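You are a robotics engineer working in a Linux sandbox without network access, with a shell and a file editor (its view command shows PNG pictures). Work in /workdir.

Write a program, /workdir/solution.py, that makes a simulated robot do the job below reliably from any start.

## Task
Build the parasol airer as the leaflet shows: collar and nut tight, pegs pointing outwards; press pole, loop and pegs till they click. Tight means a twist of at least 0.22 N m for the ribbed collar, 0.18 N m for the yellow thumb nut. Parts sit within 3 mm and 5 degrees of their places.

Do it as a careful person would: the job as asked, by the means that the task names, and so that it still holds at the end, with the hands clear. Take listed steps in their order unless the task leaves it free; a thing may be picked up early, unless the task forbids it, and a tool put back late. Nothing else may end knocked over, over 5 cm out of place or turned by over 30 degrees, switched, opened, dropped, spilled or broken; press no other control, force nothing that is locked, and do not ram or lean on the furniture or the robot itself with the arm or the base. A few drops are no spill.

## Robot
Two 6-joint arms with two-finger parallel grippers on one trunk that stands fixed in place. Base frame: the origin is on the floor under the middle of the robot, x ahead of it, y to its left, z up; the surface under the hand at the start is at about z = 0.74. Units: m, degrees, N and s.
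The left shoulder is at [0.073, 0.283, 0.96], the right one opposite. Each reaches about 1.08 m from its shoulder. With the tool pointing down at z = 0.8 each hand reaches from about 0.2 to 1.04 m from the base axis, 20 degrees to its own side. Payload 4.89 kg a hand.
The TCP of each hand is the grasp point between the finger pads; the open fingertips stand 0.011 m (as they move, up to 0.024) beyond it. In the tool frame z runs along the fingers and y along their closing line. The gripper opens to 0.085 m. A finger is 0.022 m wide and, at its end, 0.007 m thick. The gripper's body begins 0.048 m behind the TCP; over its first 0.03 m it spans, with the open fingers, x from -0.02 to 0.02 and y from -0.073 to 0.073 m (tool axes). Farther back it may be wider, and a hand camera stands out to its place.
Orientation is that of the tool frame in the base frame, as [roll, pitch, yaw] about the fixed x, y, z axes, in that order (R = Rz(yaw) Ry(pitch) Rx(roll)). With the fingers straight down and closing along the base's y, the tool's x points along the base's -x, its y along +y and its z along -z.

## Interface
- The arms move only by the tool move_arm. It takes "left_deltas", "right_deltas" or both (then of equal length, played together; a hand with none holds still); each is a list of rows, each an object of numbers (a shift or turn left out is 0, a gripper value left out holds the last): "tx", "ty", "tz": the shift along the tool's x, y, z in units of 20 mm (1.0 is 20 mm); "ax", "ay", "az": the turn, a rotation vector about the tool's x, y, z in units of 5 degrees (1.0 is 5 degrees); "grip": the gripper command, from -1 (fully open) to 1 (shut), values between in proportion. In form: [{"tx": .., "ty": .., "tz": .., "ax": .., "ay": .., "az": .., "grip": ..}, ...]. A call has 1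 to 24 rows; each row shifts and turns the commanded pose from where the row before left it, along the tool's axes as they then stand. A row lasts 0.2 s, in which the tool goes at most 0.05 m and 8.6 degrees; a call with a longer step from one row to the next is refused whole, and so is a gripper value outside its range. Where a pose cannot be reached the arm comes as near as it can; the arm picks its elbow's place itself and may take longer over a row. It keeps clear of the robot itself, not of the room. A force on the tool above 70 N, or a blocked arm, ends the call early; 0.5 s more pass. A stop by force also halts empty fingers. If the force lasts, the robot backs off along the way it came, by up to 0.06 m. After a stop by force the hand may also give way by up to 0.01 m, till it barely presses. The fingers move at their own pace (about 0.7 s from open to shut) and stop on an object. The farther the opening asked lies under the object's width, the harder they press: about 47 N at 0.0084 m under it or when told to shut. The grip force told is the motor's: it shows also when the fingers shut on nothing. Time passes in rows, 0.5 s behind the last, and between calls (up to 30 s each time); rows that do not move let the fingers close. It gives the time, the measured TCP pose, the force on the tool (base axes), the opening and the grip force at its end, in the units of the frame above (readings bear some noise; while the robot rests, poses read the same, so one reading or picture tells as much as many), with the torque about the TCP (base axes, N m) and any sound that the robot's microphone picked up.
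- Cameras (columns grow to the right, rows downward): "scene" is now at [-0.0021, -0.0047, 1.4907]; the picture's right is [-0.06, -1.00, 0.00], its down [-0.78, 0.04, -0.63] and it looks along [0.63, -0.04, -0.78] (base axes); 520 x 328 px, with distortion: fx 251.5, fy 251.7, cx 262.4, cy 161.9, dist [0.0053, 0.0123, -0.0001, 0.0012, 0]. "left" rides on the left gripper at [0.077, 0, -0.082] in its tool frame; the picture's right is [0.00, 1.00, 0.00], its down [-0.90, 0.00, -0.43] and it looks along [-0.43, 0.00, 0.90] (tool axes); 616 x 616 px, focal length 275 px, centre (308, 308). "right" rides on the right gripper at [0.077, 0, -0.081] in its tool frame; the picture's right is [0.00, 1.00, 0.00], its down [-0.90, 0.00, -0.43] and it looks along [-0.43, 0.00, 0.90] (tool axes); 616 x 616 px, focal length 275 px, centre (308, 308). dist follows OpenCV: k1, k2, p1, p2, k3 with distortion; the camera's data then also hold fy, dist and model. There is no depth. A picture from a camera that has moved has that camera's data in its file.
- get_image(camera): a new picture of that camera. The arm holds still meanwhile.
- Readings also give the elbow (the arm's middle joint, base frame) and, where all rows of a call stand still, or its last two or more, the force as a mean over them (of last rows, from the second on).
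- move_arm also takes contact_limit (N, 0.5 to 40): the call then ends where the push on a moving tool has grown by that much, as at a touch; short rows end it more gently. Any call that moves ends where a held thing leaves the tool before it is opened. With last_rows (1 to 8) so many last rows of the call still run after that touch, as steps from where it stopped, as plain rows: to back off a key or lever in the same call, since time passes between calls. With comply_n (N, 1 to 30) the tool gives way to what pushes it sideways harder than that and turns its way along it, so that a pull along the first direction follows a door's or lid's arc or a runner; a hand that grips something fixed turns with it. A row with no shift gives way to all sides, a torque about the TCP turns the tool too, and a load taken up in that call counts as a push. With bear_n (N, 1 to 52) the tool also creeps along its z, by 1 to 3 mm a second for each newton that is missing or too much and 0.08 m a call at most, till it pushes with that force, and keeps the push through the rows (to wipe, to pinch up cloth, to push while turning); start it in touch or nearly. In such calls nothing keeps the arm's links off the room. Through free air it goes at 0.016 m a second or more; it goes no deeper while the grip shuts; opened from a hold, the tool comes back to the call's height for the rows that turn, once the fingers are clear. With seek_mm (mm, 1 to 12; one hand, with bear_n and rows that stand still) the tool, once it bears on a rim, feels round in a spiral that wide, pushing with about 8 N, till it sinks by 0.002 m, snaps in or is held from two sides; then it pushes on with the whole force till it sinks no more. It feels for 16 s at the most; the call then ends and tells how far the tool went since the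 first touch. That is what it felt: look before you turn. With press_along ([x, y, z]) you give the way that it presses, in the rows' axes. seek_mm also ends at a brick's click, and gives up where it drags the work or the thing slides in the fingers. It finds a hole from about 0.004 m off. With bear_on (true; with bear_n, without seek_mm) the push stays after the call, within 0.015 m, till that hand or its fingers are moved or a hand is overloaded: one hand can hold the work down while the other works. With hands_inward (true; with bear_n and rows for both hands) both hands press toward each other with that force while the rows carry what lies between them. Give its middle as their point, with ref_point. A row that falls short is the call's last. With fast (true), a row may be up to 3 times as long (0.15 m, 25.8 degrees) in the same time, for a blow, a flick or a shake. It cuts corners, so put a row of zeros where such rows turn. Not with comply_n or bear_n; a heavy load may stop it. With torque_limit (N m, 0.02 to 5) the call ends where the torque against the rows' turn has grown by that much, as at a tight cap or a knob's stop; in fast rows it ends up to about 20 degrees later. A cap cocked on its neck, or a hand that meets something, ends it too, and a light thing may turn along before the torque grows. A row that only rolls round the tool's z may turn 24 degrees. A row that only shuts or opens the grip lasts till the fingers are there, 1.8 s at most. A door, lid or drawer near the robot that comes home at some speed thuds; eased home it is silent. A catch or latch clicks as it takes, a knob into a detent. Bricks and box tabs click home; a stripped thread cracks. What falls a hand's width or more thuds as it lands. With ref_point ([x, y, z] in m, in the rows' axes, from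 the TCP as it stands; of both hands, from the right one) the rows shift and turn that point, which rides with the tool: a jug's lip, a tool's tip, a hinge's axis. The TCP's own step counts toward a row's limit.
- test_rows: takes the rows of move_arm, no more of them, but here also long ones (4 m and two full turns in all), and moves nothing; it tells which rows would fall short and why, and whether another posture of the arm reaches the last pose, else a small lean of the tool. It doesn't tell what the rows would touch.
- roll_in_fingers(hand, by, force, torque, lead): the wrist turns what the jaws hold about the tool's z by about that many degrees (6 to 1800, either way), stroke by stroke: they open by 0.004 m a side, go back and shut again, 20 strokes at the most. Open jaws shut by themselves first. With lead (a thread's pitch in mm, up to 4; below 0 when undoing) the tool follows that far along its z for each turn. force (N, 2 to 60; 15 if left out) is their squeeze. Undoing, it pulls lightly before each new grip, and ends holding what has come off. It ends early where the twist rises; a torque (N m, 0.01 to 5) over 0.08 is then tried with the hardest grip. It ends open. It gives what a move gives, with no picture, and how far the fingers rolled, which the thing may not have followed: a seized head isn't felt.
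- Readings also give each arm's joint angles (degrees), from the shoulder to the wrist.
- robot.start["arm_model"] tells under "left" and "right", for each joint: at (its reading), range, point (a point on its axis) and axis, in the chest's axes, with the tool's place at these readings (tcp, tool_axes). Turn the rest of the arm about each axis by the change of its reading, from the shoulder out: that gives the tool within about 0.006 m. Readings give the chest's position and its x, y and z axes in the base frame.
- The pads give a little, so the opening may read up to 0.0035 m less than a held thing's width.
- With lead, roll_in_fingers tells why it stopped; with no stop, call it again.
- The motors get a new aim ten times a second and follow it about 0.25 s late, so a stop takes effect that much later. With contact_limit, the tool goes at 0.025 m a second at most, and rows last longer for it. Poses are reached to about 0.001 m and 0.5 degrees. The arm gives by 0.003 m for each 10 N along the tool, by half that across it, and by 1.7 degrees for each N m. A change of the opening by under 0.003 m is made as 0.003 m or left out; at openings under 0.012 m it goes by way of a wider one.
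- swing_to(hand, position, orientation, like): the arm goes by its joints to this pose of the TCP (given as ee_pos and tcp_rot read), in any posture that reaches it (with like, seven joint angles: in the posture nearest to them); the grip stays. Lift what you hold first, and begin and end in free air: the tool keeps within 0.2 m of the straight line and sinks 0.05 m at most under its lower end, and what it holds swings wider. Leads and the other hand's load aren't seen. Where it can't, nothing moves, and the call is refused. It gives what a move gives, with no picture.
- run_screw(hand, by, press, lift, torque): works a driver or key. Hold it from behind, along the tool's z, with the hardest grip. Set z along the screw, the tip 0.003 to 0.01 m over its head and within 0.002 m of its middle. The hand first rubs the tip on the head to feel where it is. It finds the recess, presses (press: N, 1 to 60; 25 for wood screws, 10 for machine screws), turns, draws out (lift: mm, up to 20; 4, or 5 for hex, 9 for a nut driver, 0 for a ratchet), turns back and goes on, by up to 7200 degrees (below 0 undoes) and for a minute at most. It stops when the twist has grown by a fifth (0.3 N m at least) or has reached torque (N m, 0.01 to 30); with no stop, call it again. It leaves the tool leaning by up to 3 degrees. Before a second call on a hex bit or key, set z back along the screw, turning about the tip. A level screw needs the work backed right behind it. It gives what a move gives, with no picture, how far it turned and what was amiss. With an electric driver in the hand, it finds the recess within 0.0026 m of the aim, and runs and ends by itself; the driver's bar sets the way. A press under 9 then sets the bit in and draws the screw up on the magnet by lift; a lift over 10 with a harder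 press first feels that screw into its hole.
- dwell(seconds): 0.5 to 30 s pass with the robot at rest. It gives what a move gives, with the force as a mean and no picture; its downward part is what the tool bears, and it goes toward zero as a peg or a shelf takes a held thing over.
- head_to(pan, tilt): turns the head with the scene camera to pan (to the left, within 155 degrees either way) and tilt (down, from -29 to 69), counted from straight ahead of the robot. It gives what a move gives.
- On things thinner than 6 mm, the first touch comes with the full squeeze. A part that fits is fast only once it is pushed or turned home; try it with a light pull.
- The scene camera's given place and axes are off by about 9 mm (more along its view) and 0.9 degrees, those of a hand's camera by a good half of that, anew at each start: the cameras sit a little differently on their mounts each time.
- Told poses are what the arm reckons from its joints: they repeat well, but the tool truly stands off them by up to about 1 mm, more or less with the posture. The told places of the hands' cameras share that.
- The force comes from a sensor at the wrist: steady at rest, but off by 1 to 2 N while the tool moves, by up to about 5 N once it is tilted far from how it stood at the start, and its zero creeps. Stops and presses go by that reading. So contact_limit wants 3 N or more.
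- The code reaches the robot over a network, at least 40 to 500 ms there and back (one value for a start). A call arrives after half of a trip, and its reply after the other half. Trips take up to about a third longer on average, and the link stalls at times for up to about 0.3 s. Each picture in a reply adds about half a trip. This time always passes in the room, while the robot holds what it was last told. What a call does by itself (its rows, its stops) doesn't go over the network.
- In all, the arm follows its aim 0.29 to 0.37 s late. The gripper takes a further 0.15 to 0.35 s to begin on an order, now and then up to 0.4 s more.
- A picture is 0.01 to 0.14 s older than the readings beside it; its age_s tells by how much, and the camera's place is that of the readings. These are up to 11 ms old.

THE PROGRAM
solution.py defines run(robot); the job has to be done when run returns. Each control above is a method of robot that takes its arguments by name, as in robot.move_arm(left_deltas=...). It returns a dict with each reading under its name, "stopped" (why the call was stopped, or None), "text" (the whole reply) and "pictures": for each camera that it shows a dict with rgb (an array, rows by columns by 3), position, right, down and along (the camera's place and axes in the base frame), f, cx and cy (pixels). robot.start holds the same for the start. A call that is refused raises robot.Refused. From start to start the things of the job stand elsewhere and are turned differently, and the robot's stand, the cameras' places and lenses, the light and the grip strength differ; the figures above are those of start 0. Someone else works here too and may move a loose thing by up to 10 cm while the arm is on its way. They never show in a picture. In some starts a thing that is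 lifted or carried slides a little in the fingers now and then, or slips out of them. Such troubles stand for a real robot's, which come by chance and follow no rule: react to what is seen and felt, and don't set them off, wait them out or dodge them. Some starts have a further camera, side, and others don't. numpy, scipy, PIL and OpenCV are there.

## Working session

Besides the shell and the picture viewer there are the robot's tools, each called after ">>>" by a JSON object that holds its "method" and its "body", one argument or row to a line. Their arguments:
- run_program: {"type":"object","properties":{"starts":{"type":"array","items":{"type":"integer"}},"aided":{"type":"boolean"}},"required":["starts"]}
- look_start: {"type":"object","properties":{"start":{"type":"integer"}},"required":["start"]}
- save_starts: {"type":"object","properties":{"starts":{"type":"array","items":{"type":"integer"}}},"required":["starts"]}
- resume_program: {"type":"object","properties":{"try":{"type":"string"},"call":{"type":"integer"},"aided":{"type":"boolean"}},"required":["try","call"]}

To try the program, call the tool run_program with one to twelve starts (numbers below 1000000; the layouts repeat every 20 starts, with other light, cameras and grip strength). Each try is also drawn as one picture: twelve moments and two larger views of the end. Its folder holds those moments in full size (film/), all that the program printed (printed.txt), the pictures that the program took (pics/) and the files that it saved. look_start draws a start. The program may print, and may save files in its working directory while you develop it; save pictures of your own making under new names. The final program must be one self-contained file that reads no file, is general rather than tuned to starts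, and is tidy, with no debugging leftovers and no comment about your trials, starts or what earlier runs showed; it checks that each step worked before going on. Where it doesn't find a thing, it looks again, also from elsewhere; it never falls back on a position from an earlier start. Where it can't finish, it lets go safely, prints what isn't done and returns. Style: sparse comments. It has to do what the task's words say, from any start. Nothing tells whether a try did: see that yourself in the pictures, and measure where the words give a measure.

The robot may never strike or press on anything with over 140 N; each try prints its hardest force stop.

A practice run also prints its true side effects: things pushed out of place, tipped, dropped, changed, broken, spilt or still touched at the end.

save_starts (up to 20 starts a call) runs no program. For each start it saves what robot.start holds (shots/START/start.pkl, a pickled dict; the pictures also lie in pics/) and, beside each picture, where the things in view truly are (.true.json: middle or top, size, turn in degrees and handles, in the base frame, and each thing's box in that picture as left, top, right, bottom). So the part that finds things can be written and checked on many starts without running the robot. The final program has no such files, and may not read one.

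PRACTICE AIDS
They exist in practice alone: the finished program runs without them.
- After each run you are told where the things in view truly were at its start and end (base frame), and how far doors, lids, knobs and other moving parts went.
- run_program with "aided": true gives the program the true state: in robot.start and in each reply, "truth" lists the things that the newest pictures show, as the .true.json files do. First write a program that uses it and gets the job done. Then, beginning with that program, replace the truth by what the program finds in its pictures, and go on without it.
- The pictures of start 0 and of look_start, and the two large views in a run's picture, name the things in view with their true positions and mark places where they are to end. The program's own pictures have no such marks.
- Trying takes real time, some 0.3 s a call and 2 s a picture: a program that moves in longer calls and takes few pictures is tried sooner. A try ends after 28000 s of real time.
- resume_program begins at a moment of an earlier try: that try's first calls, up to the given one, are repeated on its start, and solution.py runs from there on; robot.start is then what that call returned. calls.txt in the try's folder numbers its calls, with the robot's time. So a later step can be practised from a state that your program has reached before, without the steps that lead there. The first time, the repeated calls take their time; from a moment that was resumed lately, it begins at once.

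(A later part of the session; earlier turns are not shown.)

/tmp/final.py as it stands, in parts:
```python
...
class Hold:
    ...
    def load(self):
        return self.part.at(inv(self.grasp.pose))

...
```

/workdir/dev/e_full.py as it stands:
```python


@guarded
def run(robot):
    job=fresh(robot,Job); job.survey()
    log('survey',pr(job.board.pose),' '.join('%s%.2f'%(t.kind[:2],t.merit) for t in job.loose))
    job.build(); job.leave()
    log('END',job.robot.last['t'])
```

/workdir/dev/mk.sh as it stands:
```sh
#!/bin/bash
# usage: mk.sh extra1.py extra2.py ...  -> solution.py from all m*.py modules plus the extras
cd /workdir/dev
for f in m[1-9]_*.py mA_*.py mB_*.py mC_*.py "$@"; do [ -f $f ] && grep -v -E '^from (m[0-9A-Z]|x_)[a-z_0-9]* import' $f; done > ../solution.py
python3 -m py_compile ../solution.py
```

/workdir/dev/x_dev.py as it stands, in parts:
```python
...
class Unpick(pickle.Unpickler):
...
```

```bash
cd /workdir/dev && cat t_walk.py mock.py
```

```text
"""t_walk.py STARTS: the whole main loop against the mock"""
from mock import *
install(); G['print']=lambda *a,**k:k and print(*a,**k)
G['Survey'].look_again=lambda self,*a:None
for s in sys.argv[1:]:
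    G['LOG'][0]=open('/tmp/walk_%s.txt'%s,'w'); t=time.time()
    job,n=Unpick(open('lay/ck_%s.pkl'%s,'rb')).load(); job.__class__=Job; upgrade(job)
    for x in job.loose:
        x.merit=.6
        if x.kind in ROUND: x.pose=shift(*x.middle[:2],job.board.pose[2,3]+dict(gasket=.01,disc=.0075).get(x.kind,0))
    job.robot=Spy(Mock(job),n); job.robot.job=job
    job.build(); job.leave()
    L=open('/tmp/walk_%s.txt'%s).read().split('\n')
    print(s,'%.0fs'%(time.time()-t),'sim %.0f'%job.robot.last['t'],'asides',job.asides,'pushes',[l[:80] for l in L if l.startswith('push')],'handovers',sum(l.startswith('taker') for l in L),'worst',sorted([float(l.split('|')[0].split()[9]) for l in L if l.startswith('plan')])[-3:],[l[17:70] for l in L if l.startswith('TROUBLE')][:4],flush=True)
"""python3 mock.py CHECKPOINT : runs ../solution.py against a kinematic stand-in (fits return their prior)"""
import os,sys; os.environ['OMP_NUM_THREADS']='1'; os.environ['OPENBLAS_NUM_THREADS']='1'
G={'__name__':'sol'}; exec(compile(open('/workdir/solution.py').read(),'solution.py','exec'),G); globals().update({k:v for k,v in G.items() if k!='__name__'})
class Mock:
    class Refused(Exception): pass
    def __init__(s,job):
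        s.job=job; s.T={h.name:shift(-h.offset)@h.pose for h in job.hands}; s.gap={h.name:h.gap for h in job.hands}; s.t=0; s.start=s.reply(); s.rows=0
    def reply(s,text=''):
        r=dict(t=s.t,stopped=None,text=text)
        for h,T in s.T.items(): r.update({h+'_ee_pos':list(T[:3,3]),h+'_tcp_rot':list(Rotation.from_matrix(T[:3,:3]).as_euler('xyz',degrees=True)),h+'_finger_gap':s.gap[h],h+'_grip_force':30,h+'_ft_force':[0,0,0],h+"_moment":[0,0,0],h+"_joint angles":[0]*7})
        return r
    def move_arm(s,**kw):
        text=''
        for h in s.T:
            rows=kw.get(h+'_deltas',[]); assert len(rows)<=24; k=3 if kw.get('fast') else 1
            if kw.get('contact_limit')==7 and 24>len(rows)>3: rows=rows[:-2]
            if kw.get('contact_limit')==35 and rows: rows=[dict(tz=34/20)]*1+[{}]*3
            for r in rows:
                d=np.array([r.get(k,0) for k in('tx','ty','tz')])*.02; a=np.array([r.get(k,0) for k in('ax','ay','az')])*5
                assert norm(d)<=.05*k and (norm(a)<=8.6*k or (norm(a[:2])<1e-6 and abs(a[2])<=24)),(d,a)
                s.T[h]=s.T[h]@frame(rotvec(np.radians(a)),d); s.t+=.2
                if 'grip' in r: s.gap[h]=(1-r['grip'])/2*.085
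        s.t+=.8
        rows=kw.get('left_deltas',kw.get('right_deltas'))
        r=s.reply('heard: snap' if len(rows)==2 and len(kw)==1 else '')
        if kw.get('contact_limit') in(7,35) and 24>len(rows)>3: r['stopped']='touch'
        return r
    def roll_in_fingers(s,**kw): s.t+=120; return s.reply('fingers rolled: 2200.0 | stopped')
    def dwell(s,**kw): return s.reply()
    def swing_to(s,**kw): return s.reply()
    def get_image(s,camera):
        H=getattr(s.job,camera); C=s.T[camera]@H.told
        return dict(text='',pictures={camera:dict(rgb=np.full((616,616,3),128,np.uint8),f=274.8,cx=308,cy=308,position=C[:3,3],right=C[:3,0],down=C[:3,1],along=C[:3,2])})
def nofit(views,thing,*a,**k):
    t=thing.at(thing.pose); t.support,t.seen=.6,200; return t
def nojudge(views,t,b): t.tint,t.merit=.8,.55; return t
def install(job=None):
    G['fit']=G['best_fit']=nofit; G['Airer'].wring=lambda *a:True; G['judge']=nojudge; G['draw']=lambda *a,**k:None; G['checkpoint']=lambda *a:None
    real=G['Handling'].close_on
    def close_on(self,hold,*a):
        g=self.grip
        self.grip=lambda hand,gap,**k:g(hand,hold.grasp.width)
        try: return real(self,hold,*a)
        finally: del self.grip
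    G['Handling'].close_on=close_on; G['Handling'].close_lightly=lambda self,hand,gap:self.grip(hand,gap)
if __name__=='__main__':
    os.chdir('/tmp'); open('log.txt','w').close(); install()
    def restore(robot,path,cls=None):
        job,n=Unpick(open(path,'rb')).load(); job.__class__=cls; upgrade(job); job.robot=Spy(Mock(job),n); job.robot.job=job; return job
    G['restore']=restore
    t=time.time(); G['run'](None); print('mock ok %.0fs'%(time.time()-t))
```

```bash
cd /workdir/dev && sed -i 's|rows=\[dict(tz=34/20)\]\*1|rows=[dict(tz=45/20)]*1|' mock.py && (timeout 500 python3 t_walk.py 14 15 > /tmp/w1.txt 2>&1 & timeout 500 python3 t_walk.py 13 12 > /tmp/w2.txt 2>&1; wait); tail -n 12 /tmp/w1.txt /tmp/w2.txt | cut -c1-260
```

```text
==> /tmp/w1.txt <==
14 11s sim 149 asides 0 pushes [] handovers 0 worst [0.3, 0.59] ["the right hand did not arrive') ", "the right hand did not arrive') ", "the right hand did not arrive') ", "the right hand did not arrive') "]
15 11s sim 149 asides 0 pushes [] handovers 0 worst [0.3, 0.59] ["the right hand did not arrive') ", "the right hand did not arrive') ", "the right hand did not arrive') ", "the right hand did not arrive') "]

==> /tmp/w2.txt <==
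13 12s sim 149 asides 0 pushes [] handovers 0 worst [0.3, 0.59] ["the right hand did not arrive') ", "the right hand did not arrive') ", "the right hand did not arrive') ", "the right hand did not arrive') "]
12 10s sim 149 asides 0 pushes [] handovers 0 worst [0.3, 0.59] ["the right hand did not arrive') ", "the right hand did not arrive') ", "the right hand did not arrive') ", "the right hand did not arrive') "]
```

```bash
cd /workdir/dev && grep -n -m1 -B14 TROUBLE /tmp/walk_14.txt | cut -c1-200
```

```text
36-held gasket (0.0 0.0 0.0) (0.0 0.0 -0.0) 0.60 200
37-gasket leans (0.0 0.0 0.0)
38-#32 t44 n4  R p(0.0 0.0 61.6) e(0.0 0.0 0.0) 0.0 F(0 0 0) M(0.00 0.00 0.00) g57.4/30 
39-held gasket (0.0 0.0 0.0) (0.0 0.0 -0.0) 0.60 200
40-gasket leans (0.0 0.0 0.0)
41-#34 t45 n1  R p(0.0 0.0 61.6) e(0.0 0.0 0.0) 0.0 F(0 0 0) M(0.00 0.00 0.00) g67.4/30 
42-#35 t46 n5  R p(0.0 0.0 111.6) e(0.0 0.0 0.0) 0.0 F(0 0 0) M(0.00 0.00 0.00) g67.4/30 
43-#36 t47 n1  R p(0.0 0.0 111.6) e(0.0 0.0 0.0) 0.0 F(0 0 0) M(0.00 0.00 0.00) g46.0/30 
44-#37 t50 n7  R p(0.0 0.0 92.8) e(0.0 0.0 0.0) 0.0 F(0 0 0) M(0.00 0.00 0.00) g46.0/30 
45-#38 t51 n24 contact_limit=35 R p(0.0 0.0 47.8) e(0.0 0.0 18.0) 0.0 F(0 0 0) M(0.00 0.00 0.00) g46.0/30 
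46-gasket at 0.0
47-#39 t53 n7  R p(0.0 0.0 110.8) e(0.0 0.0 18.0) 0.0 F(0 0 0) M(0.00 0.00 0.00) g46.0/30 
48-#40 t56 n7  R p(0.0 0.0 110.8) e(0.0 0.0 18.0) 0.0 F(0 0 0) M(0.00 0.00 0.00) g46.0/30 
49-#41 t56 swing_to position=[ 0.64 -0.09  0.86] like=[0. 0. 0. 0. 0. 0. 0.] orientation=[-180.    0. -180.] R p(0.0 0.0 110.8) e(0.0 0.0 18.0) 0.0 F(0 0 0) M(0.00 0.00 0.00) g46.0/30 
50:TROUBLE Trouble('the right hand did not arrive') 
```

```bash
cd /workdir/dev && sed -i "s|if kw.get('contact_limit') in(7,35) and 24>len(rows)>3: r\['stopped'\]='touch'|if kw.get('contact_limit')==35 or kw.get('contact_limit')==7 and 24>len(rows)>3: r['stopped']='touch'|" mock.py && (timeout 500 python3 t_walk.py 14 15 > /tmp/w1.txt 2>&1 & timeout 500 python3 t_walk.py 13 12 > /tmp/w2.txt 2>&1; wait); tail -n 12 /tmp/w1.txt /tmp/w2.txt | cut -c1-260
```

```text
==> /tmp/w1.txt <==
14 100s sim 989 asides 4 pushes ['push peg (-77.2 210.2 16.2) (81.0 0.7 32.4) (3.8 -87.9 0.0) left (-76.0 294.7 29', 'push peg (-73.4 122.3 16.2) (81.0 0.7 32.4) (0.7 -16.0 0.0) left (-59.4 182.5 26', 'push peg (-140.7 375.8 16.4) (80.8 -0.4 -114.8) (14.5 -6.7
15 72s sim 992 asides 2 pushes [] handovers 8 worst [1.9, 1.93, 2.06] []

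==> /tmp/w2.txt <==
13 75s sim 1027 asides 3 pushes ['push arm (-73.9 139.2 4.9) (88.8 -1.0 83.3) (-1.9 -15.9 0.0) left (-54.3 269.0 2'] handovers 10 worst [1.4, 2.1, 3.35] []
12 37s sim 434 asides 0 pushes [] handovers 3 worst [0.62, 0.63, 2.1] ["no arm is to be seen') ", "no arm is to be seen') ", "no arm is to be seen') "]
```

```bash
cd /workdir/dev && python3 - <<'E'
from mock import *
job,n=Unpick(open('lay/ck_12.pkl','rb')).load(); print(sorted(t.kind for t in job.loose))
E
cut -c260- /tmp/w1.txt | head -1; python3 final.py /tmp/final.py; ./mk.sh x_dev.py e_full.py
```

```text
['arm', 'arm', 'arm', 'arm', 'arm', 'collar', 'disc', 'dish', 'gasket', 'hub', 'loop', 'nut', 'peg', 'peg', 'peg', 'peg', 'peg', 'peg', 'pole']
7 0.0) left (-170.8 377'] handovers 8 worst [1.86, 1.87, 1.97] []
lines 2501 longest 162
unused: ['run'] []
undefined: set()
```

>>> {"method": "run_program", "body": {
  "starts": [95,98,93,92,81,84,83,86]
}}

```text
start 95: the program ran to its end; ended at 1895 s after 722 calls; force stops 0; side effects: none; picture: runs/045_start95/film.png
truly, at the start (base frame, m): drip dish middle [0.62, -0.285, 0.758], turned -90.0 degrees; dish gasket middle [0.485, -0.335, 0.761], turned -90.0 degrees; slotted hub middle [0.589, -0.117, 0.76], turned -167.0 degrees; airer arm middle [0.625, 0.372, 0.77], turned 0.0 degrees; airer arm middle [0.625, 0.335, 0.77], turned 0.0 degrees; airer arm middle [0.625, 0.298, 0.77], turned 0.0 degrees; airer arm middle [0.625, 0.261, 0.77], turned 0.0 degrees; airer arm middle [0.625, 0.224, 0.77], turned 0.0 degrees; airer arm middle [0.574, 0.13, 0.755], turned -9.0 degrees; clamp disc middle [0.417, -0.24, 0.761], turned -90.0 degrees; ribbed collar middle [0.49, -0.245, 0.757], turned -90.0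 degrees; six-sided pole middle [0.42, 0.007, 0.769], turned 98.0 degrees; clip-on peg middle [0.521, 0.226, 0.756], turned 157.0 degrees; clip-on peg middle [0.387, 0.23, 0.754], turned 140.0 degrees; clip-on peg middle [0.392, 0.303, 0.75], turned -91.0 degrees; clip-on peg middle [0.522, 0.319, 0.756], turned 161.0 degrees
truly, at the end (base frame, m): drip dish middle [0.589, 0.006, 0.776], turned -85.0 degrees; dish gasket middle [0.589, 0.007, 0.772], turned -91.0 degrees; slotted hub middle [0.588, 0.007, 0.914], turned -152.0 degrees; airer arm middle [0.586, -0.068, 0.927], turned -92.0 degrees; airer arm middle [0.652, 0.046, 0.927], turned 33.0 degrees; airer arm middle [0.522, -0.028, 0.927], turned -152.0 degrees; airer arm middle [0.587, 0.082, 0.927], turned 92.0 degrees; airer arm middle [0.524, 0.046, 0.927], turned 149.0 degrees; airer arm middle [0.654, -0.029, 0.927], turned -28.0 degrees; clamp disc middle [0.589, 0.008, 0.941], turned -102.0 degrees; ribbed collar middle [0.588, 0.007, 0.783], turned -100.0 degrees; six-sided pole middle [0.588, 0.007, 0.87], turned -32.0 degrees; clip-on peg middle [0.589, 0.144, 0.911], turned 93.0 degrees; clip-on peg middle [0.58, -0.13, 0.911], turned -90.0 degrees; clip-on peg middle [0.706, 0.076, 0.911], turned 33.0 degrees; clip-on peg middle [0.473, 0.081, 0.911], turned 150.0 degrees

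start 98: the program ran to its end; ended at 1964 s after 933 calls; force stops 0; side effects: none; picture: runs/045_start98/film.png
truly, at the start (base frame, m): drip dish middle [0.768, -0.301, 0.758], turned 75.0 degrees; dish gasket middle [0.535, -0.335, 0.761], turned -90.0 degrees; slotted hub middle [0.564, -0.121, 0.76], turned -45.0 degrees; airer arm middle [0.554, 0.378, 0.755], turned -85.0 degrees; airer arm middle [0.675, 0.335, 0.77], turned 0.0 degrees; airer arm middle [0.675, 0.298, 0.77], turned 0.0 degrees; airer arm middle [0.675, 0.261, 0.77], turned 0.0 degrees; airer arm middle [0.675, 0.224, 0.77], turned 0.0 degrees; airer arm middle [0.675, 0.187, 0.77], turned 0.0 degrees; clamp disc middle [0.467, -0.24, 0.761], turned -90.0 degrees; ribbed collar middle [0.633, -0.217, 0.757], turned -178.0 degrees; six-sided pole middle [0.47, 0.007, 0.769], turned 99.0 degrees; clip-on peg middle [0.48, 0.297, 0.756], turned -52.0 degrees; clip-on peg middle [0.614, 0.388, 0.756], turned 84.0 degrees; clip-on peg middle [0.566, 0.269, 0.756], turned 133.0 degrees; clip-on peg middle [0.517, 0.294, 0.755], turned -40.0 degrees
truly, at the end (base frame, m): drip dish middle [0.637, 0.009, 0.776], turned 79.0 degrees; dish gasket middle [0.639, 0.009, 0.772], turned -89.0 degrees; slotted hub middle [0.637, 0.008, 0.914], turned -29.0 degrees; airer arm middle [0.573, 0.046, 0.927], turned 149.0 degrees; airer arm middle [0.573, -0.028, 0.927], turned -152.0 degrees; airer arm middle [0.701, 0.047, 0.927], turned 31.0 degrees; airer arm middle [0.637, -0.066, 0.927], turned -91.0 degrees; airer arm middle [0.703, -0.028, 0.927], turned -29.0 degrees; airer arm middle [0.636, 0.083, 0.927], turned 91.0 degrees; clamp disc middle [0.637, 0.008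, 0.941], turned -97.0 degrees; ribbed collar middle [0.638, 0.008, 0.783], turned 168.0 degrees; six-sided pole middle [0.638, 0.008, 0.87], turned -29.0 degrees; clip-on peg middle [0.515, -0.054, 0.911], turned -152.0 degrees; clip-on peg middle [0.755, -0.062, 0.911], turned -30.0 degrees; clip-on peg middle [0.639, 0.146, 0.911], turned 92.0 degrees; clip-on peg middle [0.522, 0.082, 0.911], turned 149.0 degrees
Hitch: the dish is not where it was
Hitch: the collar slipped in the fingers
Hitch: the peg is not held out as it should be
Hitch: the peg is not where it was

start 93: the program ran to its end; ended at 1752 s after 817 calls; force stops 0; side effects: none; picture: runs/045_start93/film.png
truly, at the start (base frame, m): drip dish middle [0.72, -0.335, 0.758], turned -90.0 degrees; dish gasket middle [0.585, -0.385, 0.761], turned -90.0 degrees; slotted hub middle [0.541, -0.2, 0.76], turned 25.0 degrees; airer arm middle [0.782, 0.325, 0.754], turned 128.0 degrees; airer arm middle [0.725, 0.285, 0.77], turned 0.0 degrees; airer arm middle [0.725, 0.248, 0.77], turned 0.0 degrees; airer arm middle [0.619, 0.154, 0.755], turned 83.0 degrees; airer arm middle [0.725, 0.174, 0.77], turned 0.0 degrees; airer arm middle [0.826, 0.105, 0.748], turned -88.0 degrees; clamp disc middle [0.517, -0.29, 0.761], turned -90.0 degrees; ribbed collar middle [0.655, -0.184, 0.757], turned 135.0 degrees; six-sided pole middle [0.52, -0.043, 0.769], turned 97.0 degrees; clip-on peg middle [0.607, 0.346, 0.752], turned -23.0 degrees; clip-on peg middle [0.525, 0.17, 0.756], turned -129.0 degrees; clip-on peg middle [0.483, 0.273, 0.754], turned 60.0 degrees; clip-on peg middle [0.51, 0.232, 0.756], turned -135.0 degrees
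truly, at the end (base frame, m): drip dish middle [0.686, -0.042, 0.776], turned -97.0 degrees; dish gasket middle [0.686, -0.041, 0.772], turned -89.0 degrees; slotted hub middle [0.685, -0.041, 0.914], turned 30.0 degrees; airer arm middle [0.62, -0.004, 0.927], turned 151.0 degrees; airer arm middle [0.621, -0.079, 0.927], turned -149.0 degrees; airer arm middle [0.686, -0.115, 0.927], turned -90.0 degrees; airer arm middle [0.75, -0.077, 0.927], turned -29.0 degrees; airer arm middle [0.75, -0.003, 0.927], turned 30.0 degrees; airer arm middle [0.685, 0.034, 0.927], turned 90.0 degrees; clamp disc middle [0.686, -0.042, 0.941], turned -99.0 degrees; ribbed collar middle [0.686, -0.041, 0.783], turned 136.0 degrees; six-sided pole middle [0.686, -0.041, 0.87], turned -29.0 degrees; clip-on peg middle [0.567, 0.031, 0.911], turned 151.0 degrees; clip-on peg middle [0.806, 0.025, 0.911], turned 30.0 degrees; clip-on peg middle [0.682, -0.178, 0.911], turned -90.0 degrees; clip-on peg middle [0.688, 0.097, 0.911], turned 93.0 degrees
Hitch: the fingers did not close on the arm
Hitch: the fingers did not close on the arm
Hitch: the fingers did not close on the arm

start 92: the program ran to its end; ended at 1709 s after 736 calls; force stops 0; side effects: none; picture: runs/045_start92/film.png
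truly, at the start (base frame, m): drip dish middle [0.67, -0.235, 0.758], turned -90.0 degrees; dish gasket middle [0.535, -0.285, 0.761], turned -90.0 degrees; slotted hub middle [0.475, -0.105, 0.76], turned -90.0 degrees; airer arm middle [0.668, 0.421, 0.754], turned 88.0 degrees; airer arm middle [0.47, 0.362, 0.755], turned -87.0 degrees; airer arm middle [0.441, 0.432, 0.754], turned 48.0 degrees; airer arm middle [0.675, 0.311, 0.77], turned 0.0 degrees; airer arm middle [0.675, 0.274, 0.77], turned 0.0 degrees; airer arm middle [0.654, 0.158, 0.755], turned -21.0 degrees; clamp disc middle [0.467, -0.19, 0.761], turned -90.0 degrees; ribbed collar middle [0.665, -0.079, 0.757], turned -124.0 degrees; six-sided pole middle [0.47, 0.057, 0.769], turned 97.0 degrees; clip-on peg middle [0.58, 0.408, 0.756], turned -146.0 degrees; clip-on peg middle [0.583, 0.295, 0.756], turned -6.0 degrees; clip-on peg middle [0.727, 0.361, 0.762], turned -44.0 degrees; clip-on peg middle [0.527, 0.31, 0.795], turned -180.0 degrees
truly, at the end (base frame, m): drip dish middle [0.638, 0.053, 0.776], turned -88.0 degrees; dish gasket middle [0.639, 0.054, 0.772], turned -93.0 degrees; slotted hub middle [0.638, 0.054, 0.914], turned -93.0 degrees; airer arm middle [0.641, 0.129, 0.927], turned 88.0 degrees; airer arm middle [0.571, 0.02, 0.927], turned -153.0 degrees; airer arm middle [0.575, 0.095, 0.927], turned 146.0 degrees; airer arm middle [0.703, 0.09, 0.927], turned 30.0 degrees; airer arm middle [0.634, -0.021, 0.927], turned -92.0 degrees; airer arm middle [0.702, 0.016, 0.927], turned -30.0 degrees; clamp disc middle [0.638, 0.054, 0.941], turned -105.0 degrees; ribbed collar middle [0.638, 0.054, 0.783], turned -135.0 degrees; six-sided pole middle [0.638, 0.054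, 0.87], turned 28.0 degrees; clip-on peg middle [0.647, 0.19, 0.911], turned 88.0 degrees; clip-on peg middle [0.526, 0.133, 0.911], turned 145.0 degrees; clip-on peg middle [0.513, -0.005, 0.911], turned -151.0 degrees; clip-on peg middle [0.754, -0.019, 0.911], turned -30.0 degrees
Hitch: the peg slipped in the fingers

start 81: the program ran to its end; ended at 1801 s after 782 calls; force stops 0; side effects: none; picture: runs/045_start81/film.png
truly, at the start (base frame, m): drip dish middle [0.77, -0.285, 0.758], turned -90.0 degrees; dish gasket middle [0.635, -0.335, 0.761], turned -90.0 degrees; slotted hub middle [0.601, -0.162, 0.76], turned -164.0 degrees; airer arm middle [0.547, 0.236, 0.755], turned 74.0 degrees; airer arm middle [0.775, 0.335, 0.77], turned 0.0 degrees; airer arm middle [0.775, 0.298, 0.77], turned 0.0 degrees; airer arm middle [0.775, 0.261, 0.77], turned 0.0 degrees; airer arm middle [0.677, 0.22, 0.761], turned -92.0 degrees; airer arm middle [0.815, 0.157, 0.756], turned -174.0 degrees; clamp disc middle [0.567, -0.24, 0.761], turned -90.0 degrees; ribbed collar middle [0.805, -0.123, 0.757], turned 66.0 degrees; six-sided pole middle [0.57, 0.007, 0.769], turned 97.0 degrees; clip-on peg middle [0.84, 0.218, 0.756], turned -1.0 degrees; clip-on peg middle [0.545, 0.386, 0.756], turned -144.0 degrees; clip-on peg middle [0.678, 0.321, 0.762], turned -125.0 degrees; clip-on peg middle [0.627, 0.26, 0.795], turned -180.0 degrees
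truly, at the end (base frame, m): drip dish middle [0.735, 0.01, 0.776], turned -84.0 degrees; dish gasket middle [0.736, 0.011, 0.772], turned -90.0 degrees; slotted hub middle [0.735, 0.01, 0.914], turned -151.0 degrees; airer arm middle [0.737, 0.085, 0.925], turned 89.0 degrees; airer arm middle [0.801, 0.046, 0.925], turned 29.0 degrees; airer arm middle [0.799, -0.029, 0.925], turned -31.0 degrees; airer arm middle [0.733, -0.065, 0.925], turned -91.0 degrees; airer arm middle [0.689, 0.02, 0.842], turned -35.0 degrees; airer arm middle [0.67, -0.026, 0.925], turned -151.0 degrees; clamp disc middle [0.567, -0.24, 0.761], turned -90.0 degrees; ribbed collar middle [0.736, 0.01, 0.783], turned 63.0 degrees; six-sided pole middle [0.736, 0.01, 0.87], turned -30.0 degrees; clip-on peg middle [0.841, 0.218, 0.756], turned -1.0 degrees; clip-on peg middle [0.544, 0.387, 0.756], turned -144.0 degrees; clip-on peg middle [0.609, -0.178, 0.757], turned 89.0 degrees; clip-on peg middle [0.627, 0.26, 0.795], turned -180.0 degrees
Hitch: the arm did not stay in its place
Hitch: no arm is to be seen
Hitch: no arm is to be seen
Hitch: no arm is to be seen
Not done: arm (1 of 6)
Not done: disc (1 of 1)
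Not done: nut (1 of 1)
Not done: loop (1 of 1)
Not done: peg (6 of 6)

start 84: the program ran to its end; ended at 2805 s after 1245 calls; force stops 0; side effects: none; picture: runs/045_start84/film.png
truly, at the start (base frame, m): drip dish middle [0.77, -0.385, 0.758], turned -90.0 degrees; dish gasket middle [0.635, -0.435, 0.761], turned -90.0 degrees; slotted hub middle [0.575, -0.255, 0.76], turned -90.0 degrees; airer arm middle [0.775, 0.272, 0.77], turned 0.0 degrees; airer arm middle [0.775, 0.235, 0.77], turned 0.0 degrees; airer arm middle [0.775, 0.198, 0.77], turned 0.0 degrees; airer arm middle [0.775, 0.161, 0.77], turned 0.0 degrees; airer arm middle [0.566, 0.151, 0.755], turned 109.0 degrees; airer arm middle [0.775, 0.087, 0.77], turned 0.0 degrees; clamp disc middle [0.567, -0.34, 0.761], turned -90.0 degrees; ribbed collar middle [0.695, -0.231, 0.757], turned 15.0 degrees; six-sided pole middle [0.57, -0.093, 0.769], turned 97.0 degrees; clip-on peg middle [0.672, 0.196, 0.754], turned 48.0 degrees; clip-on peg middle [0.627, 0.236, 0.795], turned -180.0 degrees; clip-on peg middle [0.678, 0.27, 0.756], turned -164.0 degrees; clip-on peg middle [0.602, 0.128, 0.757], turned -26.0 degrees
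truly, at the end (base frame, m): drip dish middle [0.735, -0.089, 0.776], turned -96.0 degrees; dish gasket middle [0.735, -0.09, 0.772], turned -104.0 degrees; slotted hub middle [0.734, -0.09, 0.914], turned -100.0 degrees; airer arm middle [0.678, -0.041, 0.927], turned 139.0 degrees; airer arm middle [0.748, -0.017, 0.927], turned 79.0 degrees; airer arm middle [0.664, -0.117, 0.927], turned -159.0 degrees; airer arm middle [0.72, -0.164, 0.927], turned -101.0 degrees; airer arm middle [0.804, -0.065, 0.927], turned 20.0 degrees; airer arm middle [0.792, -0.138, 0.927], turned -39.0 degrees; clamp disc middle [0.735, -0.091, 0.941], turned -99.0 degrees; ribbed collar middle [0.735, -0.09, 0.783], turned -16.0 degrees; six-sided pole middle [0.735, -0.09, 0.87], turned -41.0 degrees; clip-on peg middle [0.672, 0.196, 0.754], turned 46.0 degrees; clip-on peg middle [0.837, -0.181, 0.911], turned -39.0 degrees; clip-on peg middle [0.704, -0.224, 0.911], turned -101.0 degrees; clip-on peg middle [0.605, -0.135, 0.911], turned -160.0 degrees
Hitch: the gasket is not held as it was
Hitch: the hub is not where it was
Hitch: the fingers did not close on the peg
Hitch: there is no way to take the peg
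Hitch: there is no way to take the peg
Hitch: there is no way to take the peg
Hitch: there is no way to take the peg
Hitch: there is no way to take the peg
Hitch: there is no way to take the peg
Hitch: there is no way to take the peg
Hitch: there is no way to take the peg
Hitch: there is no way to take the peg
Hitch: there is no way to take the peg
Hitch: there is no way to take the peg
Hitch: there is no way to take the peg
Not done: peg (2 of 6)

start 83: the program ran to its end; ended at 1763 s after 655 calls; force stops 0; side effects: none; picture: runs/045_start83/film.png
truly, at the start (base frame, m): drip dish middle [0.67, -0.285, 0.758], turned -90.0 degrees; dish gasket middle [0.535, -0.335, 0.761], turned -90.0 degrees; slotted hub middle [0.475, -0.155, 0.76], turned -90.0 degrees; airer arm middle [0.675, 0.372, 0.77], turned 0.0 degrees; airer arm middle [0.675, 0.335, 0.77], turned 0.0 degrees; airer arm middle [0.568, 0.263, 0.755], turned 90.0 degrees; airer arm middle [0.675, 0.261, 0.77], turned 0.0 degrees; airer arm middle [0.675, 0.224, 0.77], turned 0.0 degrees; airer arm middle [0.675, 0.187, 0.77], turned 0.0 degrees; clamp disc middle [0.467, -0.24, 0.761], turned -90.0 degrees; ribbed collar middle [0.634, -0.152, 0.757], turned -34.0 degrees; six-sided pole middle [0.47, 0.007, 0.769], turned 97.0 degrees; clip-on peg middle [0.515, 0.378, 0.756], turned -175.0 degrees; clip-on peg middle [0.445, 0.362, 0.756], turned 20.0 degrees; clip-on peg middle [0.527, 0.298, 0.795], turned -180.0 degrees; clip-on peg middle [0.482, 0.255, 0.756], turned -133.0 degrees
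truly, at the end (base frame, m): drip dish middle [0.637, 0.007, 0.776], turned -101.0 degrees; dish gasket middle [0.637, 0.006, 0.772], turned -94.0 degrees; slotted hub middle [0.638, 0.006, 0.914], turned -95.0 degrees; airer arm middle [0.7, -0.034, 0.927], turned -33.0 degrees; airer arm middle [0.704, 0.04, 0.927], turned 28.0 degrees; airer arm middle [0.575, 0.048, 0.927], turned 147.0 degrees; airer arm middle [0.642, 0.081, 0.927], turned 87.0 degrees; airer arm middle [0.57, -0.026, 0.927], turned -155.0 degrees; airer arm middle [0.632, -0.068, 0.927], turned -94.0 degrees; clamp disc middle [0.638, 0.006, 0.941], turned -106.0 degrees; ribbed collar middle [0.637, 0.006, 0.783], turned -47.0 degrees; six-sided pole middle [0.637, 0.006, 0.87], turned -35.0 degrees; clip-on peg middle [0.65, 0.143, 0.911], turned 86.0 degrees; clip-on peg middle [0.762, 0.065, 0.911], turned 28.0 degrees; clip-on peg middle [0.75, -0.072, 0.911], turned -32.0 degrees; clip-on peg middle [0.526, 0.085, 0.911], turned 147.0 degrees

start 86: the program ran to its end; ended at 1552 s after 649 calls; force stops 0; side effects: none; picture: runs/045_start86/film.png
truly, at the start (base frame, m): drip dish middle [0.67, -0.335, 0.758], turned -90.0 degrees; dish gasket middle [0.535, -0.385, 0.761], turned -90.0 degrees; slotted hub middle [0.717, -0.208, 0.76], turned -8.0 degrees; airer arm middle [0.675, 0.322, 0.77], turned 0.0 degrees; airer arm middle [0.721, 0.292, 0.769], turned 179.0 degrees; airer arm middle [0.675, 0.248, 0.77], turned 0.0 degrees; airer arm middle [0.565, 0.118, 0.755], turned 86.0 degrees; airer arm middle [0.675, 0.174, 0.77], turned 0.0 degrees; airer arm middle [0.675, 0.137, 0.77], turned 0.0 degrees; clamp disc middle [0.467, -0.29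, 0.761], turned -90.0 degrees; ribbed collar middle [0.54, -0.295, 0.757], turned -90.0 degrees; six-sided pole middle [0.47, -0.043, 0.769], turned 99.0 degrees; clip-on peg middle [0.442, 0.338, 0.755], turned 50.0 degrees; clip-on peg middle [0.505, 0.303, 0.756], turned 49.0 degrees; clip-on peg middle [0.439, 0.181, 0.756], turned -12.0 degrees; clip-on peg middle [0.586, 0.312, 0.756], turned -170.0 degrees
truly, at the end (base frame, m): drip dish middle [0.634, -0.041, 0.776], turned -98.0 degrees; dish gasket middle [0.635, -0.041, 0.772], turned -94.0 degrees; slotted hub middle [0.635, -0.041, 0.914], turned -33.0 degrees; airer arm middle [0.634, 0.033, 0.927], turned 92.0 degrees; airer arm middle [0.57, -0.004, 0.927], turned 151.0 degrees; airer arm middle [0.635, -0.116, 0.927], turned -89.0 degrees; airer arm middle [0.699, -0.078, 0.927], turned -29.0 degrees; airer arm middle [0.699, -0.004, 0.927], turned 32.0 degrees; airer arm middle [0.571, -0.079, 0.927], turned -148.0 degrees; clamp disc middle [0.635, -0.042, 0.941], turned -97.0 degrees; ribbed collar middle [0.635, -0.041, 0.783], turned -97.0 degrees; six-sided pole middle [0.635, -0.041, 0.87], turned -33.0 degrees; clip-on peg middle [0.752, -0.112, 0.911], turned -29.0 degrees; clip-on peg middle [0.515, -0.108, 0.911], turned -148.0 degrees; clip-on peg middle [0.754, 0.026, 0.911], turned 33.0 degrees; clip-on peg middle [0.518, 0.03, 0.911], turned 152.0 degrees
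Hitch: the peg is not where it was
```

```bash
cd /workdir/dev
n=$(grep -n -m1 TROUBLE ../runs/045_start81/log.txt | cut -d: -f1); sed -n "$((n-32)),$((n+22))p" ../runs/045_start81/log.txt | cut -c1-210
```

```text
taker sees 2 (4.3 -3.5 -4.7) (2.5 -2.0 1.2) 0.52
#333 t836 n10 contact_limit=10 R p(-88.0 245.9 156.8) e(0.3 0.4 0.2) 0.3 F(-0 -1 1) M(0.05 0.02 -0.01) g24.4/0 
#334 t838 n1  R p(-88.1 245.9 156.7) e(0.2 0.4 0.1) 0.2 F(-1 -1 0) M(0.09 0.02 -0.03) g10.0/47 
#335 t840 n1  L p(-28.3 230.6 143.5) e(0.1 -0.6 -0.4) 0.1 F(1 -0 2) M(0.11 -0.06 -0.10) g24.1/0 
#336 t842 n5  L p(-6.2 249.0 183.5) e(-0.2 -0.3 -0.7) 0.0 F(0 -0 2) M(0.11 -0.15 -0.08) g24.1/0 
#337 t844 n6  L p(-99.7 420.3 269.0) e(0.1 0.3 -1.0) 0.3 F(-0 -1 -0) M(0.08 -0.07 -0.02) g24.1/0 
#338 t847 n8  R p(-92.8 55.7 237.1) e(-0.3 -0.0 -0.1) 0.2 F(0 0 -0) M(0.00 0.00 0.01) g10.0/46 
#340 t849 n3  R p(-62.0 37.8 226.9) e(0.3 -0.2 -0.3) 0.2 F(-0 -0 -1) M(0.01 -0.06 0.00) g10.0/46 
held arm (1.1 0.0 0.1) (-0.0 -1.8 0.1) 0.40 186
goal (-1.1 0.5 -0.1) (0.0 0.0 -0.9) 0.36 257
#342 t853 n3  R p(-63.6 40.5 222.5) e(0.6 0.2 0.2) 0.4 F(0 -0 -0) M(0.03 -0.01 0.01) g10.0/47 
#343 t856 n13 contact_limit=7 R p(-64.1 40.8 208.6) e(0.1 0.5 14.3) 0.4 F(-0 0 0) M(0.03 -0.07 0.01) g10.0/47 row 10 (right hand): TOUCH
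#344 t857 swing_to position=[0.67 0.05 0.96] like=[  28.1   40.     0.    63.2  104.4   91.6 -120.9] orientation=[-179.7   -2.   -31.1] R p(-64.2 40.7 208.6) e(-0.0 0.4 14.3) 0.4 F(-0 0 0) M(0.01 -0.09 0.01) g1
height 9.6 (0.2 0.6)
#345 t858 n3 bear_n=10 press_along=[-0.04  0.01  1.  ] R p(-64.3 41.3 207.7) e(-0.2 0.5 -0.9) 0.9 F(-3 -0 10) M(-0.20 -0.38 -0.05) g10.0/47 
#346 t859 swing_to position=[0.67 0.05 0.96] like=[  28.3   39.9    0.    63.7  105.3   92.3 -120.5] orientation=[-179.6   -2.9  -31.2] R p(-64.1 41.3 207.8) e(0.0 0.5 -0.8) 1.0 F(0 -1 1) M(0.04 -0.03 -0.01) g1
height 9.8 (0.6 0.9)
#347 t870 n2 bear_n=10 press_along=[-0.05  0.01  1.  ] seek_mm=2.5 R p(-64.3 40.1 190.2) e(0.0 -1.2 -17.5) 8.8 F(-0 -1 1) M(-0.02 -0.13 0.00) g10.0/47 the right tool went since the first touch: [-0.0001, -0.001
#348 t872 swing_to position=[0.67 0.05 0.94] like=[  30.7   39.3    0.    68.9  113.9  100.1 -120.1] orientation=[179.8 -11.6 -29.7] R p(-64.3 39.9 190.3) e(0.0 -1.4 -17.4) 8.9 F(0 -0 1) M(-0.03 -0.11 -0.01) g1
height 0.9 (3.4 -0.7)
height 0.9 (3.4 -0.7)
#349 t874 n5 contact_limit=7 R p(-64.5 40.3 189.8) e(-0.2 0.2 3.5) 0.4 F(-2 -1 6) M(-0.13 -0.29 -0.04) g10.0/47 
height 0.8 (3.2 -0.4)
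#350 t876 n1  R p(-64.5 40.3 189.7) e(-0.2 0.2 3.4) 0.5 F(-1 -0 0) M(0.03 -0.05 0.00) g19.6/0 
#351 t877 n5  R p(-73.8 45.5 238.9) e(-0.2 -0.1 0.3) 0.0 F(-0 -1 0) M(0.09 -0.07 0.00) g19.6/0 
after arm (-0.2 -1.5 0.0) (0.4 -1.0 -4.1) 0.13 108
#353 t881 n11  R p(-99.9 -420.1 270.2) e(0.4 -0.1 0.2) 0.0 F(-0 0 -0) M(-0.02 -0.01 0.01) g19.6/0 
#354 t884 n9  L p(-13.7 38.3 286.4) e(-0.8 -0.8 -0.6) 0.5 F(0 0 0) M(-0.11 0.05 -0.01) g24.1/0 
#355 t886 n1  L p(-13.5 38.8 286.6) e(-0.6 -0.3 -0.4) 0.3 F(0 0 0) M(-0.04 -0.01 -0.02) g85.1/0 
#357 t889 n5  L p(-71.4 44.4 297.7) e(-0.7 -0.3 -0.2) 0.3 F(-0 -1 0) M(0.10 -0.03 -0.01) g85.1/0 
#359 t891 n7  L p(-63.7 44.1 297.6) e(-1.1 -0.1 -0.6) 0.5 F(0 -1 1) M(0.08 -0.01 -0.05) g85.1/0 
after arm (-0.6 0.7 0.7) (-0.0 -6.0 0.0) 0.14 432
TROUBLE Trouble('the arm did not stay in its place') 
== checkpoint 360 call 360
#361 t895 n9  L p(-21.5 39.5 258.6) e(-0.7 -0.6 -0.2) 0.2 F(0 -0 0) M(-0.01 -0.01 -0.02) g85.1/0 
#363 t898 n5  L p(-92.1 60.7 161.5) e(-0.6 -0.4 -0.8) 0.3 F(0 -1 -0) M(0.07 0.01 -0.02) g85.1/0 
#365 t900 n7  L p(-33.3 112.3 249.8) e(-0.7 -0.6 -0.3) 0.4 F(-0 -1 1) M(0.11 -0.04 -0.04) g85.1/0 
#367 t905 n15  L p(-28.7 -30.7 249.4) e(-0.9 0.0 -0.7) 0.4 F(0 0 -1) M(-0.07 0.01 0.00) g85.1/0 
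#369 t908 n7  L p(-130.2 -18.9 246.3) e(-1.0 -0.1 -0.8) 0.5 F(-0 -0 -1) M(0.07 -0.05 -0.02) g85.1/0 
airer (0.1 -1.1 -0.0) (-0.0 0.0 -0.3) 0.43 5986
again peg (95.1 182.6 15.2) (80.9 -0.2 -0.4) 0.51 -> 0.48 seen 603 moved 1.1
again peg (-163.2 130.7 15.2) (80.7 0.6 30.1) 0.46 -> 0.52 seen 853 moved 1.0
found arm []
#371 t919 n10  L p(-3.1 270.1 157.4) e(-0.3 0.1 -1.5) 0.4 F(0 0 0) M(-0.03 0.01 -0.02) g85.1/0 
#372 t920 swing_to position=[0.73 0.28 0.91] like=[ -0.3  36.    0.   75.2 101.2  87.5  12.5] orientation=[-180.    -10.5  -166.95] L p(-3.0 269.8 159.0) e(-0.2 -0.2 0.1) 0.4 F(1 -0 0) M(0.00 0.06 -0.03) g85.1/
#374 t922 n5  L p(-81.6 275.1 162.8) e(-0.1 0.0 0.5) 0.4 F(-0 -0 -0) M(0.06 -0.07 -0.02) g85.1/0 
#376 t925 n7  L p(-44.8 289.1 163.1) e(-0.1 0.3 -0.4) 0.1 F(-0 -1 1) M(0.09 -0.06 -0.04) g85.1/0 
#378 t929 n15  L p(-16.0 217.9 206.7) e(-0.2 0.1 -0.1) 0.1 F(-0 0 -0) M(-0.06 -0.02 -0.02) g85.1/0 
#380 t932 n7  L p(-70.6 231.5 162.4) e(-0.4 -0.0 0.1) 0.2 F(-0 -0 -1) M(0.09 -0.05 -0.03) g85.1/0 
airer (0.5 -1.2 0.0) (0.0 -0.0 1.4) 0.52 1590
again peg (15.2 348.8 15.5) (79.2 -1.9 -2.1) 0.56 -> 0.53 seen 832 moved 0.5
again peg (-196.2 402.4 14.5) (81.6 0.4 -144.0) 0.51 -> 0.45 seen 704 moved 1.0
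again peg (-98.9 246.2 71.7) (0.3 2.5 -179.7) 0.50 -> 0.44 seen 658 moved 0.5
again peg (94.3 183.8 16.0) (80.9 -0.8 -1.0) 0.48 -> 0.49 seen 992 moved 1.7
again peg (-163.2 131.7 16.0) (80.1 -0.1 30.0) 0.52 -> 0.41 seen 834 moved 1.2
```

View /workdir/runs/045_start81/film.png

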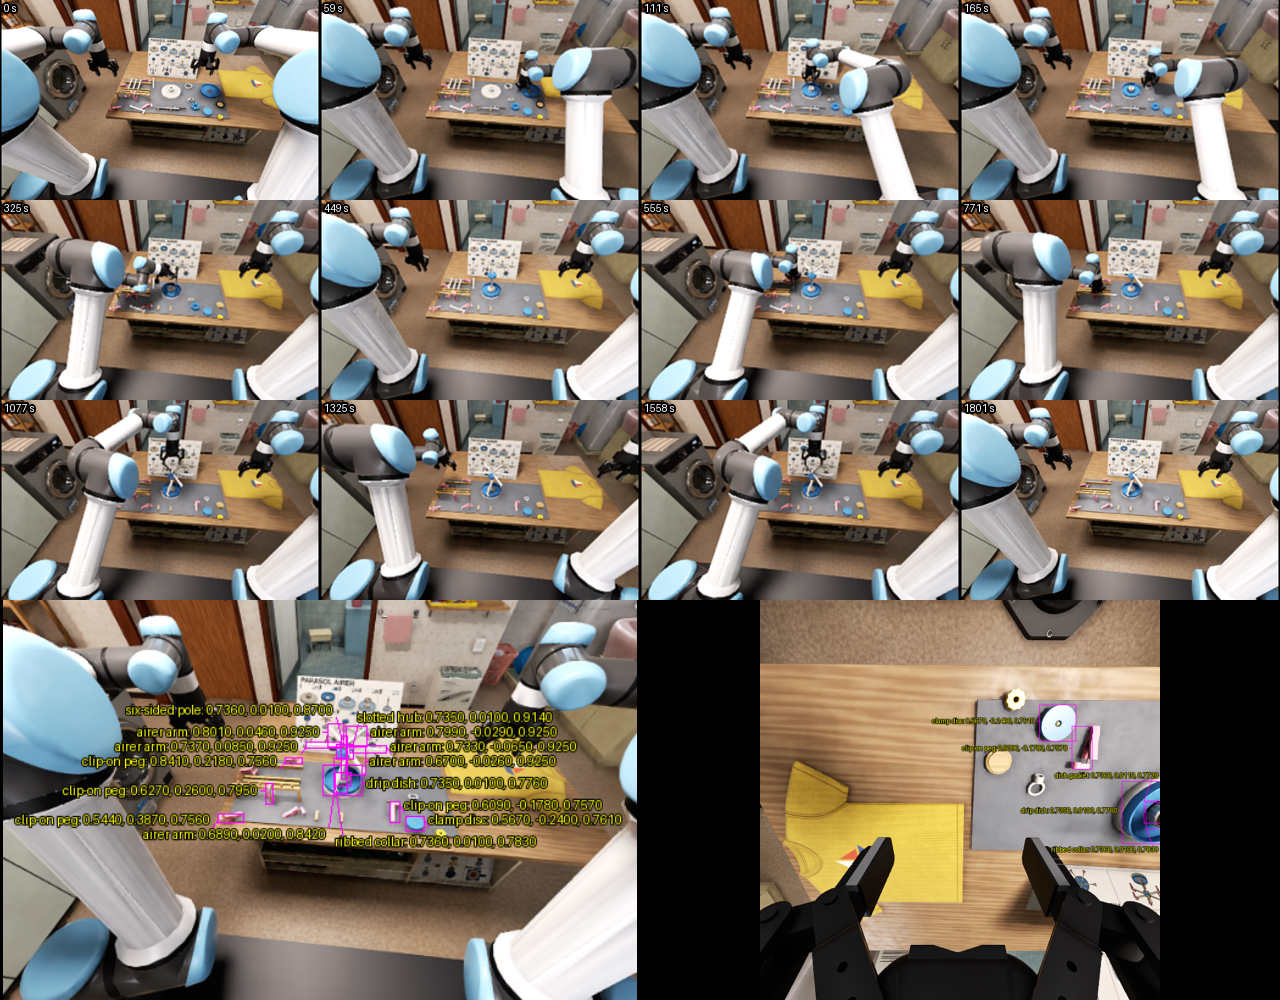

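```bash
cd /workdir/dev && grep -n -E "^(plan|push|urgent|TROUBLE|no route)" ../runs/045_start84/log.txt | cut -c1-200 | sed -n '1,200p' | grep -v "urgent \[\]" | tail -52; sed -n '/arm=/,/^[a-z]*=/p' m3_parts.py | head -30
```

```text
799:plan peg (-136.3 312.2 16.6) (81.2 1.2 60.1) left 0.21 w13 o29 (-161.8 350.2 28.4) (-178.8 0.0 150.1) | left 0.36 w13 o29 (-163.1 351.0 29.5) (-180.0 0.7 150.0)
822:urgent [('peg', '(-66 285 8)')]
823:plan peg (-136.7 312.6 16.7) (81.0 1.6 59.9) left 0.21 w13 o29 (-162.0 350.8 28.2) (-178.4 0.0 149.9) | left 0.36 w13 o29 (-163.1 351.0 29.5) (-180.0 0.5 150.0)
846:urgent [('peg', '(-66 285 7)')]
847:plan peg (-137.5 313.2 16.6) (81.2 1.1 60.0) left 0.20 w13 o29 (-157.0 347.9 31.5) (-178.9 0.0 150.0) | left 0.36 w13 o29 (-157.2 347.6 32.6) (-180.0 0.7 150.0)
870:urgent [('peg', '(-66 285 8)')]
871:plan peg (-136.1 312.1 17.0) (80.9 1.3 60.0) left 0.21 w13 o29 (-161.5 350.2 28.5) (-178.7 0.0 150.0) | left 0.36 w13 o29 (-163.0 350.9 29.5) (-180.0 0.4 150.0)
895:urgent [('peg', '(-66 285 8)')]
896:plan peg (-136.2 311.9 16.6) (81.1 1.3 59.9) left 0.21 w13 o29 (-161.5 350.1 28.3) (-178.7 0.0 149.9) | left 0.36 w13 o29 (-163.1 351.0 29.5) (-180.0 0.6 150.0)
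919:urgent [('peg', '(-66 285 8)')]
920:plan peg (-136.6 312.2 16.5) (81.2 1.3 60.0) left 0.21 w13 o29 (-162.0 350.3 28.3) (-178.7 0.0 150.0) | left 0.36 w13 o29 (-163.1 351.0 29.5) (-180.0 0.7 150.0)
943:urgent [('peg', '(-66 285 8)')]
944:plan peg (-136.5 312.8 16.6) (81.1 1.1 60.2) left 0.21 w13 o29 (-162.1 350.8 28.3) (-178.9 0.0 150.2) | left 0.36 w13 o29 (-163.1 351.0 29.5) (-180.0 0.6 150.0)
967:urgent [('peg', '(-66 285 8)')]
968:plan peg (-136.2 312.8 16.5) (81.2 1.3 60.2) left 0.21 w13 o29 (-161.8 350.8 28.2) (-178.7 0.0 150.2) | left 0.36 w13 o29 (-163.2 351.0 29.5) (-180.0 0.7 150.0)
991:urgent [('peg', '(-65 285 7)')]
992:plan arm (-152.5 188.1 5.3) (92.0 -1.7 109.2) left 0.34 w12 o28 (-173.1 267.0 29.9) (-178.0 0.0 109.3) | left 0.97 w12 o26 (-29.7 226.8 152.3) (135.0 0.0 -50.0) | right 0.86 w10 o24 (-90.3 253.2 1
1035:plan disc (-167.7 -249.6 7.5) (-0.0 -0.0 0.0) right 0.13 w57 o73 (-167.7 -249.6 28.3) (-180.0 0.0 135.0) | right 0.19 w57 o67 (0.3 -1.2 209.3) (180.0 0.0 140.4)
1055:plan nut (-157.9 -330.7 0.0) (0.0 -0.0 -131.6) right 0.29 w32 o48 (-157.9 -330.7 26.1) (-180.0 0.0 -176.6) | right 0.02 w32 o42 (0.3 -0.8 223.8) (180.0 0.0 -174.6)
1189:plan loop (-34.5 -260.2 10.5) (98.7 2.1 94.1) right 1.18 w17 o33 (-35.3 -259.5 30.5) (-177.9 0.0 -175.9) | right 0.99 w17 o31 (-82.2 228.1 142.0) (158.2 45.2 -169.4) | left 1.00 w6 o20 (-37.8 251
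1228:urgent [('peg', '(-65 285 7)')]
1229:plan peg (-150.7 122.2 63.5) (-0.2 0.3 90.0) right 0.59 w14 o30 (-150.8 125.3 91.0) (-179.8 -0.3 -90.0) | right 0.21 w14 o24 (101.7 -83.8 214.9) (180.0 -0.0 141.3)
1255:urgent [('peg', '(-65 285 7)')]
1256:plan peg (-136.1 312.7 16.9) (81.0 1.1 60.2) left 0.21 w13 o29 (-161.7 350.6 28.6) (-178.9 0.0 150.2) | left 0.77 w13 o27 (-51.5 268.4 130.8) (180.0 40.5 90.0) | right 0.70 w14 o28 (-68.5 211.6 1
1294:urgent [('peg', '(-65 285 7)')]
1295:plan peg (-152.8 -168.1 16.2) (81.2 -0.2 29.9) right 0.21 w13 o29 (-152.5 -128.5 31.6) (179.8 0.0 119.9) | right 0.67 w13 o27 (-86.1 229.2 184.2) (-180.0 40.6 -140.0) | left 0.81 w14 o28 (-33.9 2
1331:urgent [('peg', '(-65 285 7)')]
1332:plan peg (111.3 195.0 7.6) (81.3 1.2 -19.7) left 0.60 w13 o29 (136.3 204.2 28.6) (178.8 -0.0 -109.7) | left 0.68 w13 o27 (-37.4 247.9 142.2) (-180.0 -40.6 -140.0) | right 0.70 w14 o28 (-82.6 232.
1369:urgent [('peg', '(-65 285 7)')]
1370:TROUBLE Trouble('there is no way to take the peg') 
1382:urgent [('peg', '(-65 284 8)')]
1383:TROUBLE Trouble('there is no way to take the peg') 
1394:urgent [('peg', '(-65 284 8)')]
1395:TROUBLE Trouble('there is no way to take the peg') 
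1405:urgent [('peg', '(-65 284 8)')]
1406:TROUBLE Trouble('there is no way to take the peg') 
1416:urgent [('peg', '(-65 284 8)')]
1417:TROUBLE Trouble('there is no way to take the peg') 
1428:urgent [('peg', '(-65 284 8)')]
1429:TROUBLE Trouble('there is no way to take the peg') 
1439:urgent [('peg', '(-65 284 8)')]
1440:TROUBLE Trouble('there is no way to take the peg') 
1451:urgent [('peg', '(-65 284 8)')]
1452:TROUBLE Trouble('there is no way to take the peg') 
1462:urgent [('peg', '(-65 284 8)')]
1463:TROUBLE Trouble('there is no way to take the peg') 
1474:urgent [('peg', '(-65 284 8)')]
1475:TROUBLE Trouble('there is no way to take the peg') 
1485:urgent [('peg', '(-65 284 8)')]
1486:TROUBLE Trouble('there is no way to take the peg') 
1497:urgent [('peg', '(-65 284 8)')]
1498:TROUBLE Trouble('there is no way to take the peg') 
    arm=make_arm(),
    disc=Shape().rod(28.5, 0, 8.8).rim(4.5, 8.8, 1, hole=True).rim(4.5, 0, -1, hole=True).done(),
    nut=make_nut(),
    loop=make_loop(),
    peg=make_peg(),
    racks=make_racks(),
    leaflet=Shape(5).box(0, 3, -210, 210, 0, 310, turn(Y, 28.5)).solid(oblong(0, 130, -210, 210), 0, 2).done(),
    board=Shape(6).box(-203.4, 123.6, -388.3, 388.3, -9, 0).done(),
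)
BOARD_EDGE = Shape(3).outline(oblong(-203.4, 123.6, -388.3, 388.3), 0, 1).edges
BOARD_EDGE = np.vstack(BOARD_EDGE)[:, :3]


# ---------------------------------------------------------------- the gripper

OPEN = 0.085
GRIPPERS = {}


def fingertip(gap):
    """How far the fingertips stand beyond the tool point at this opening."""
    return np.sqrt(0.0575 ** 2 - (0.037 - (0.0854 - gap) / 2) ** 2) - 0.033


def gripper(gap):
    key = round(gap / MM)
    if key not in GRIPPERS:
        g, tip = key / 2, fingertip(key * MM) / MM
        crank = np.arcsin(37 / 57.5) - np.arcsin((g - 5.7) / 57.5) - 0.13
        y, z = 30.6 + 31.8 * np.cos(crank), -83 + 31.8 * np.sin(crank)
```

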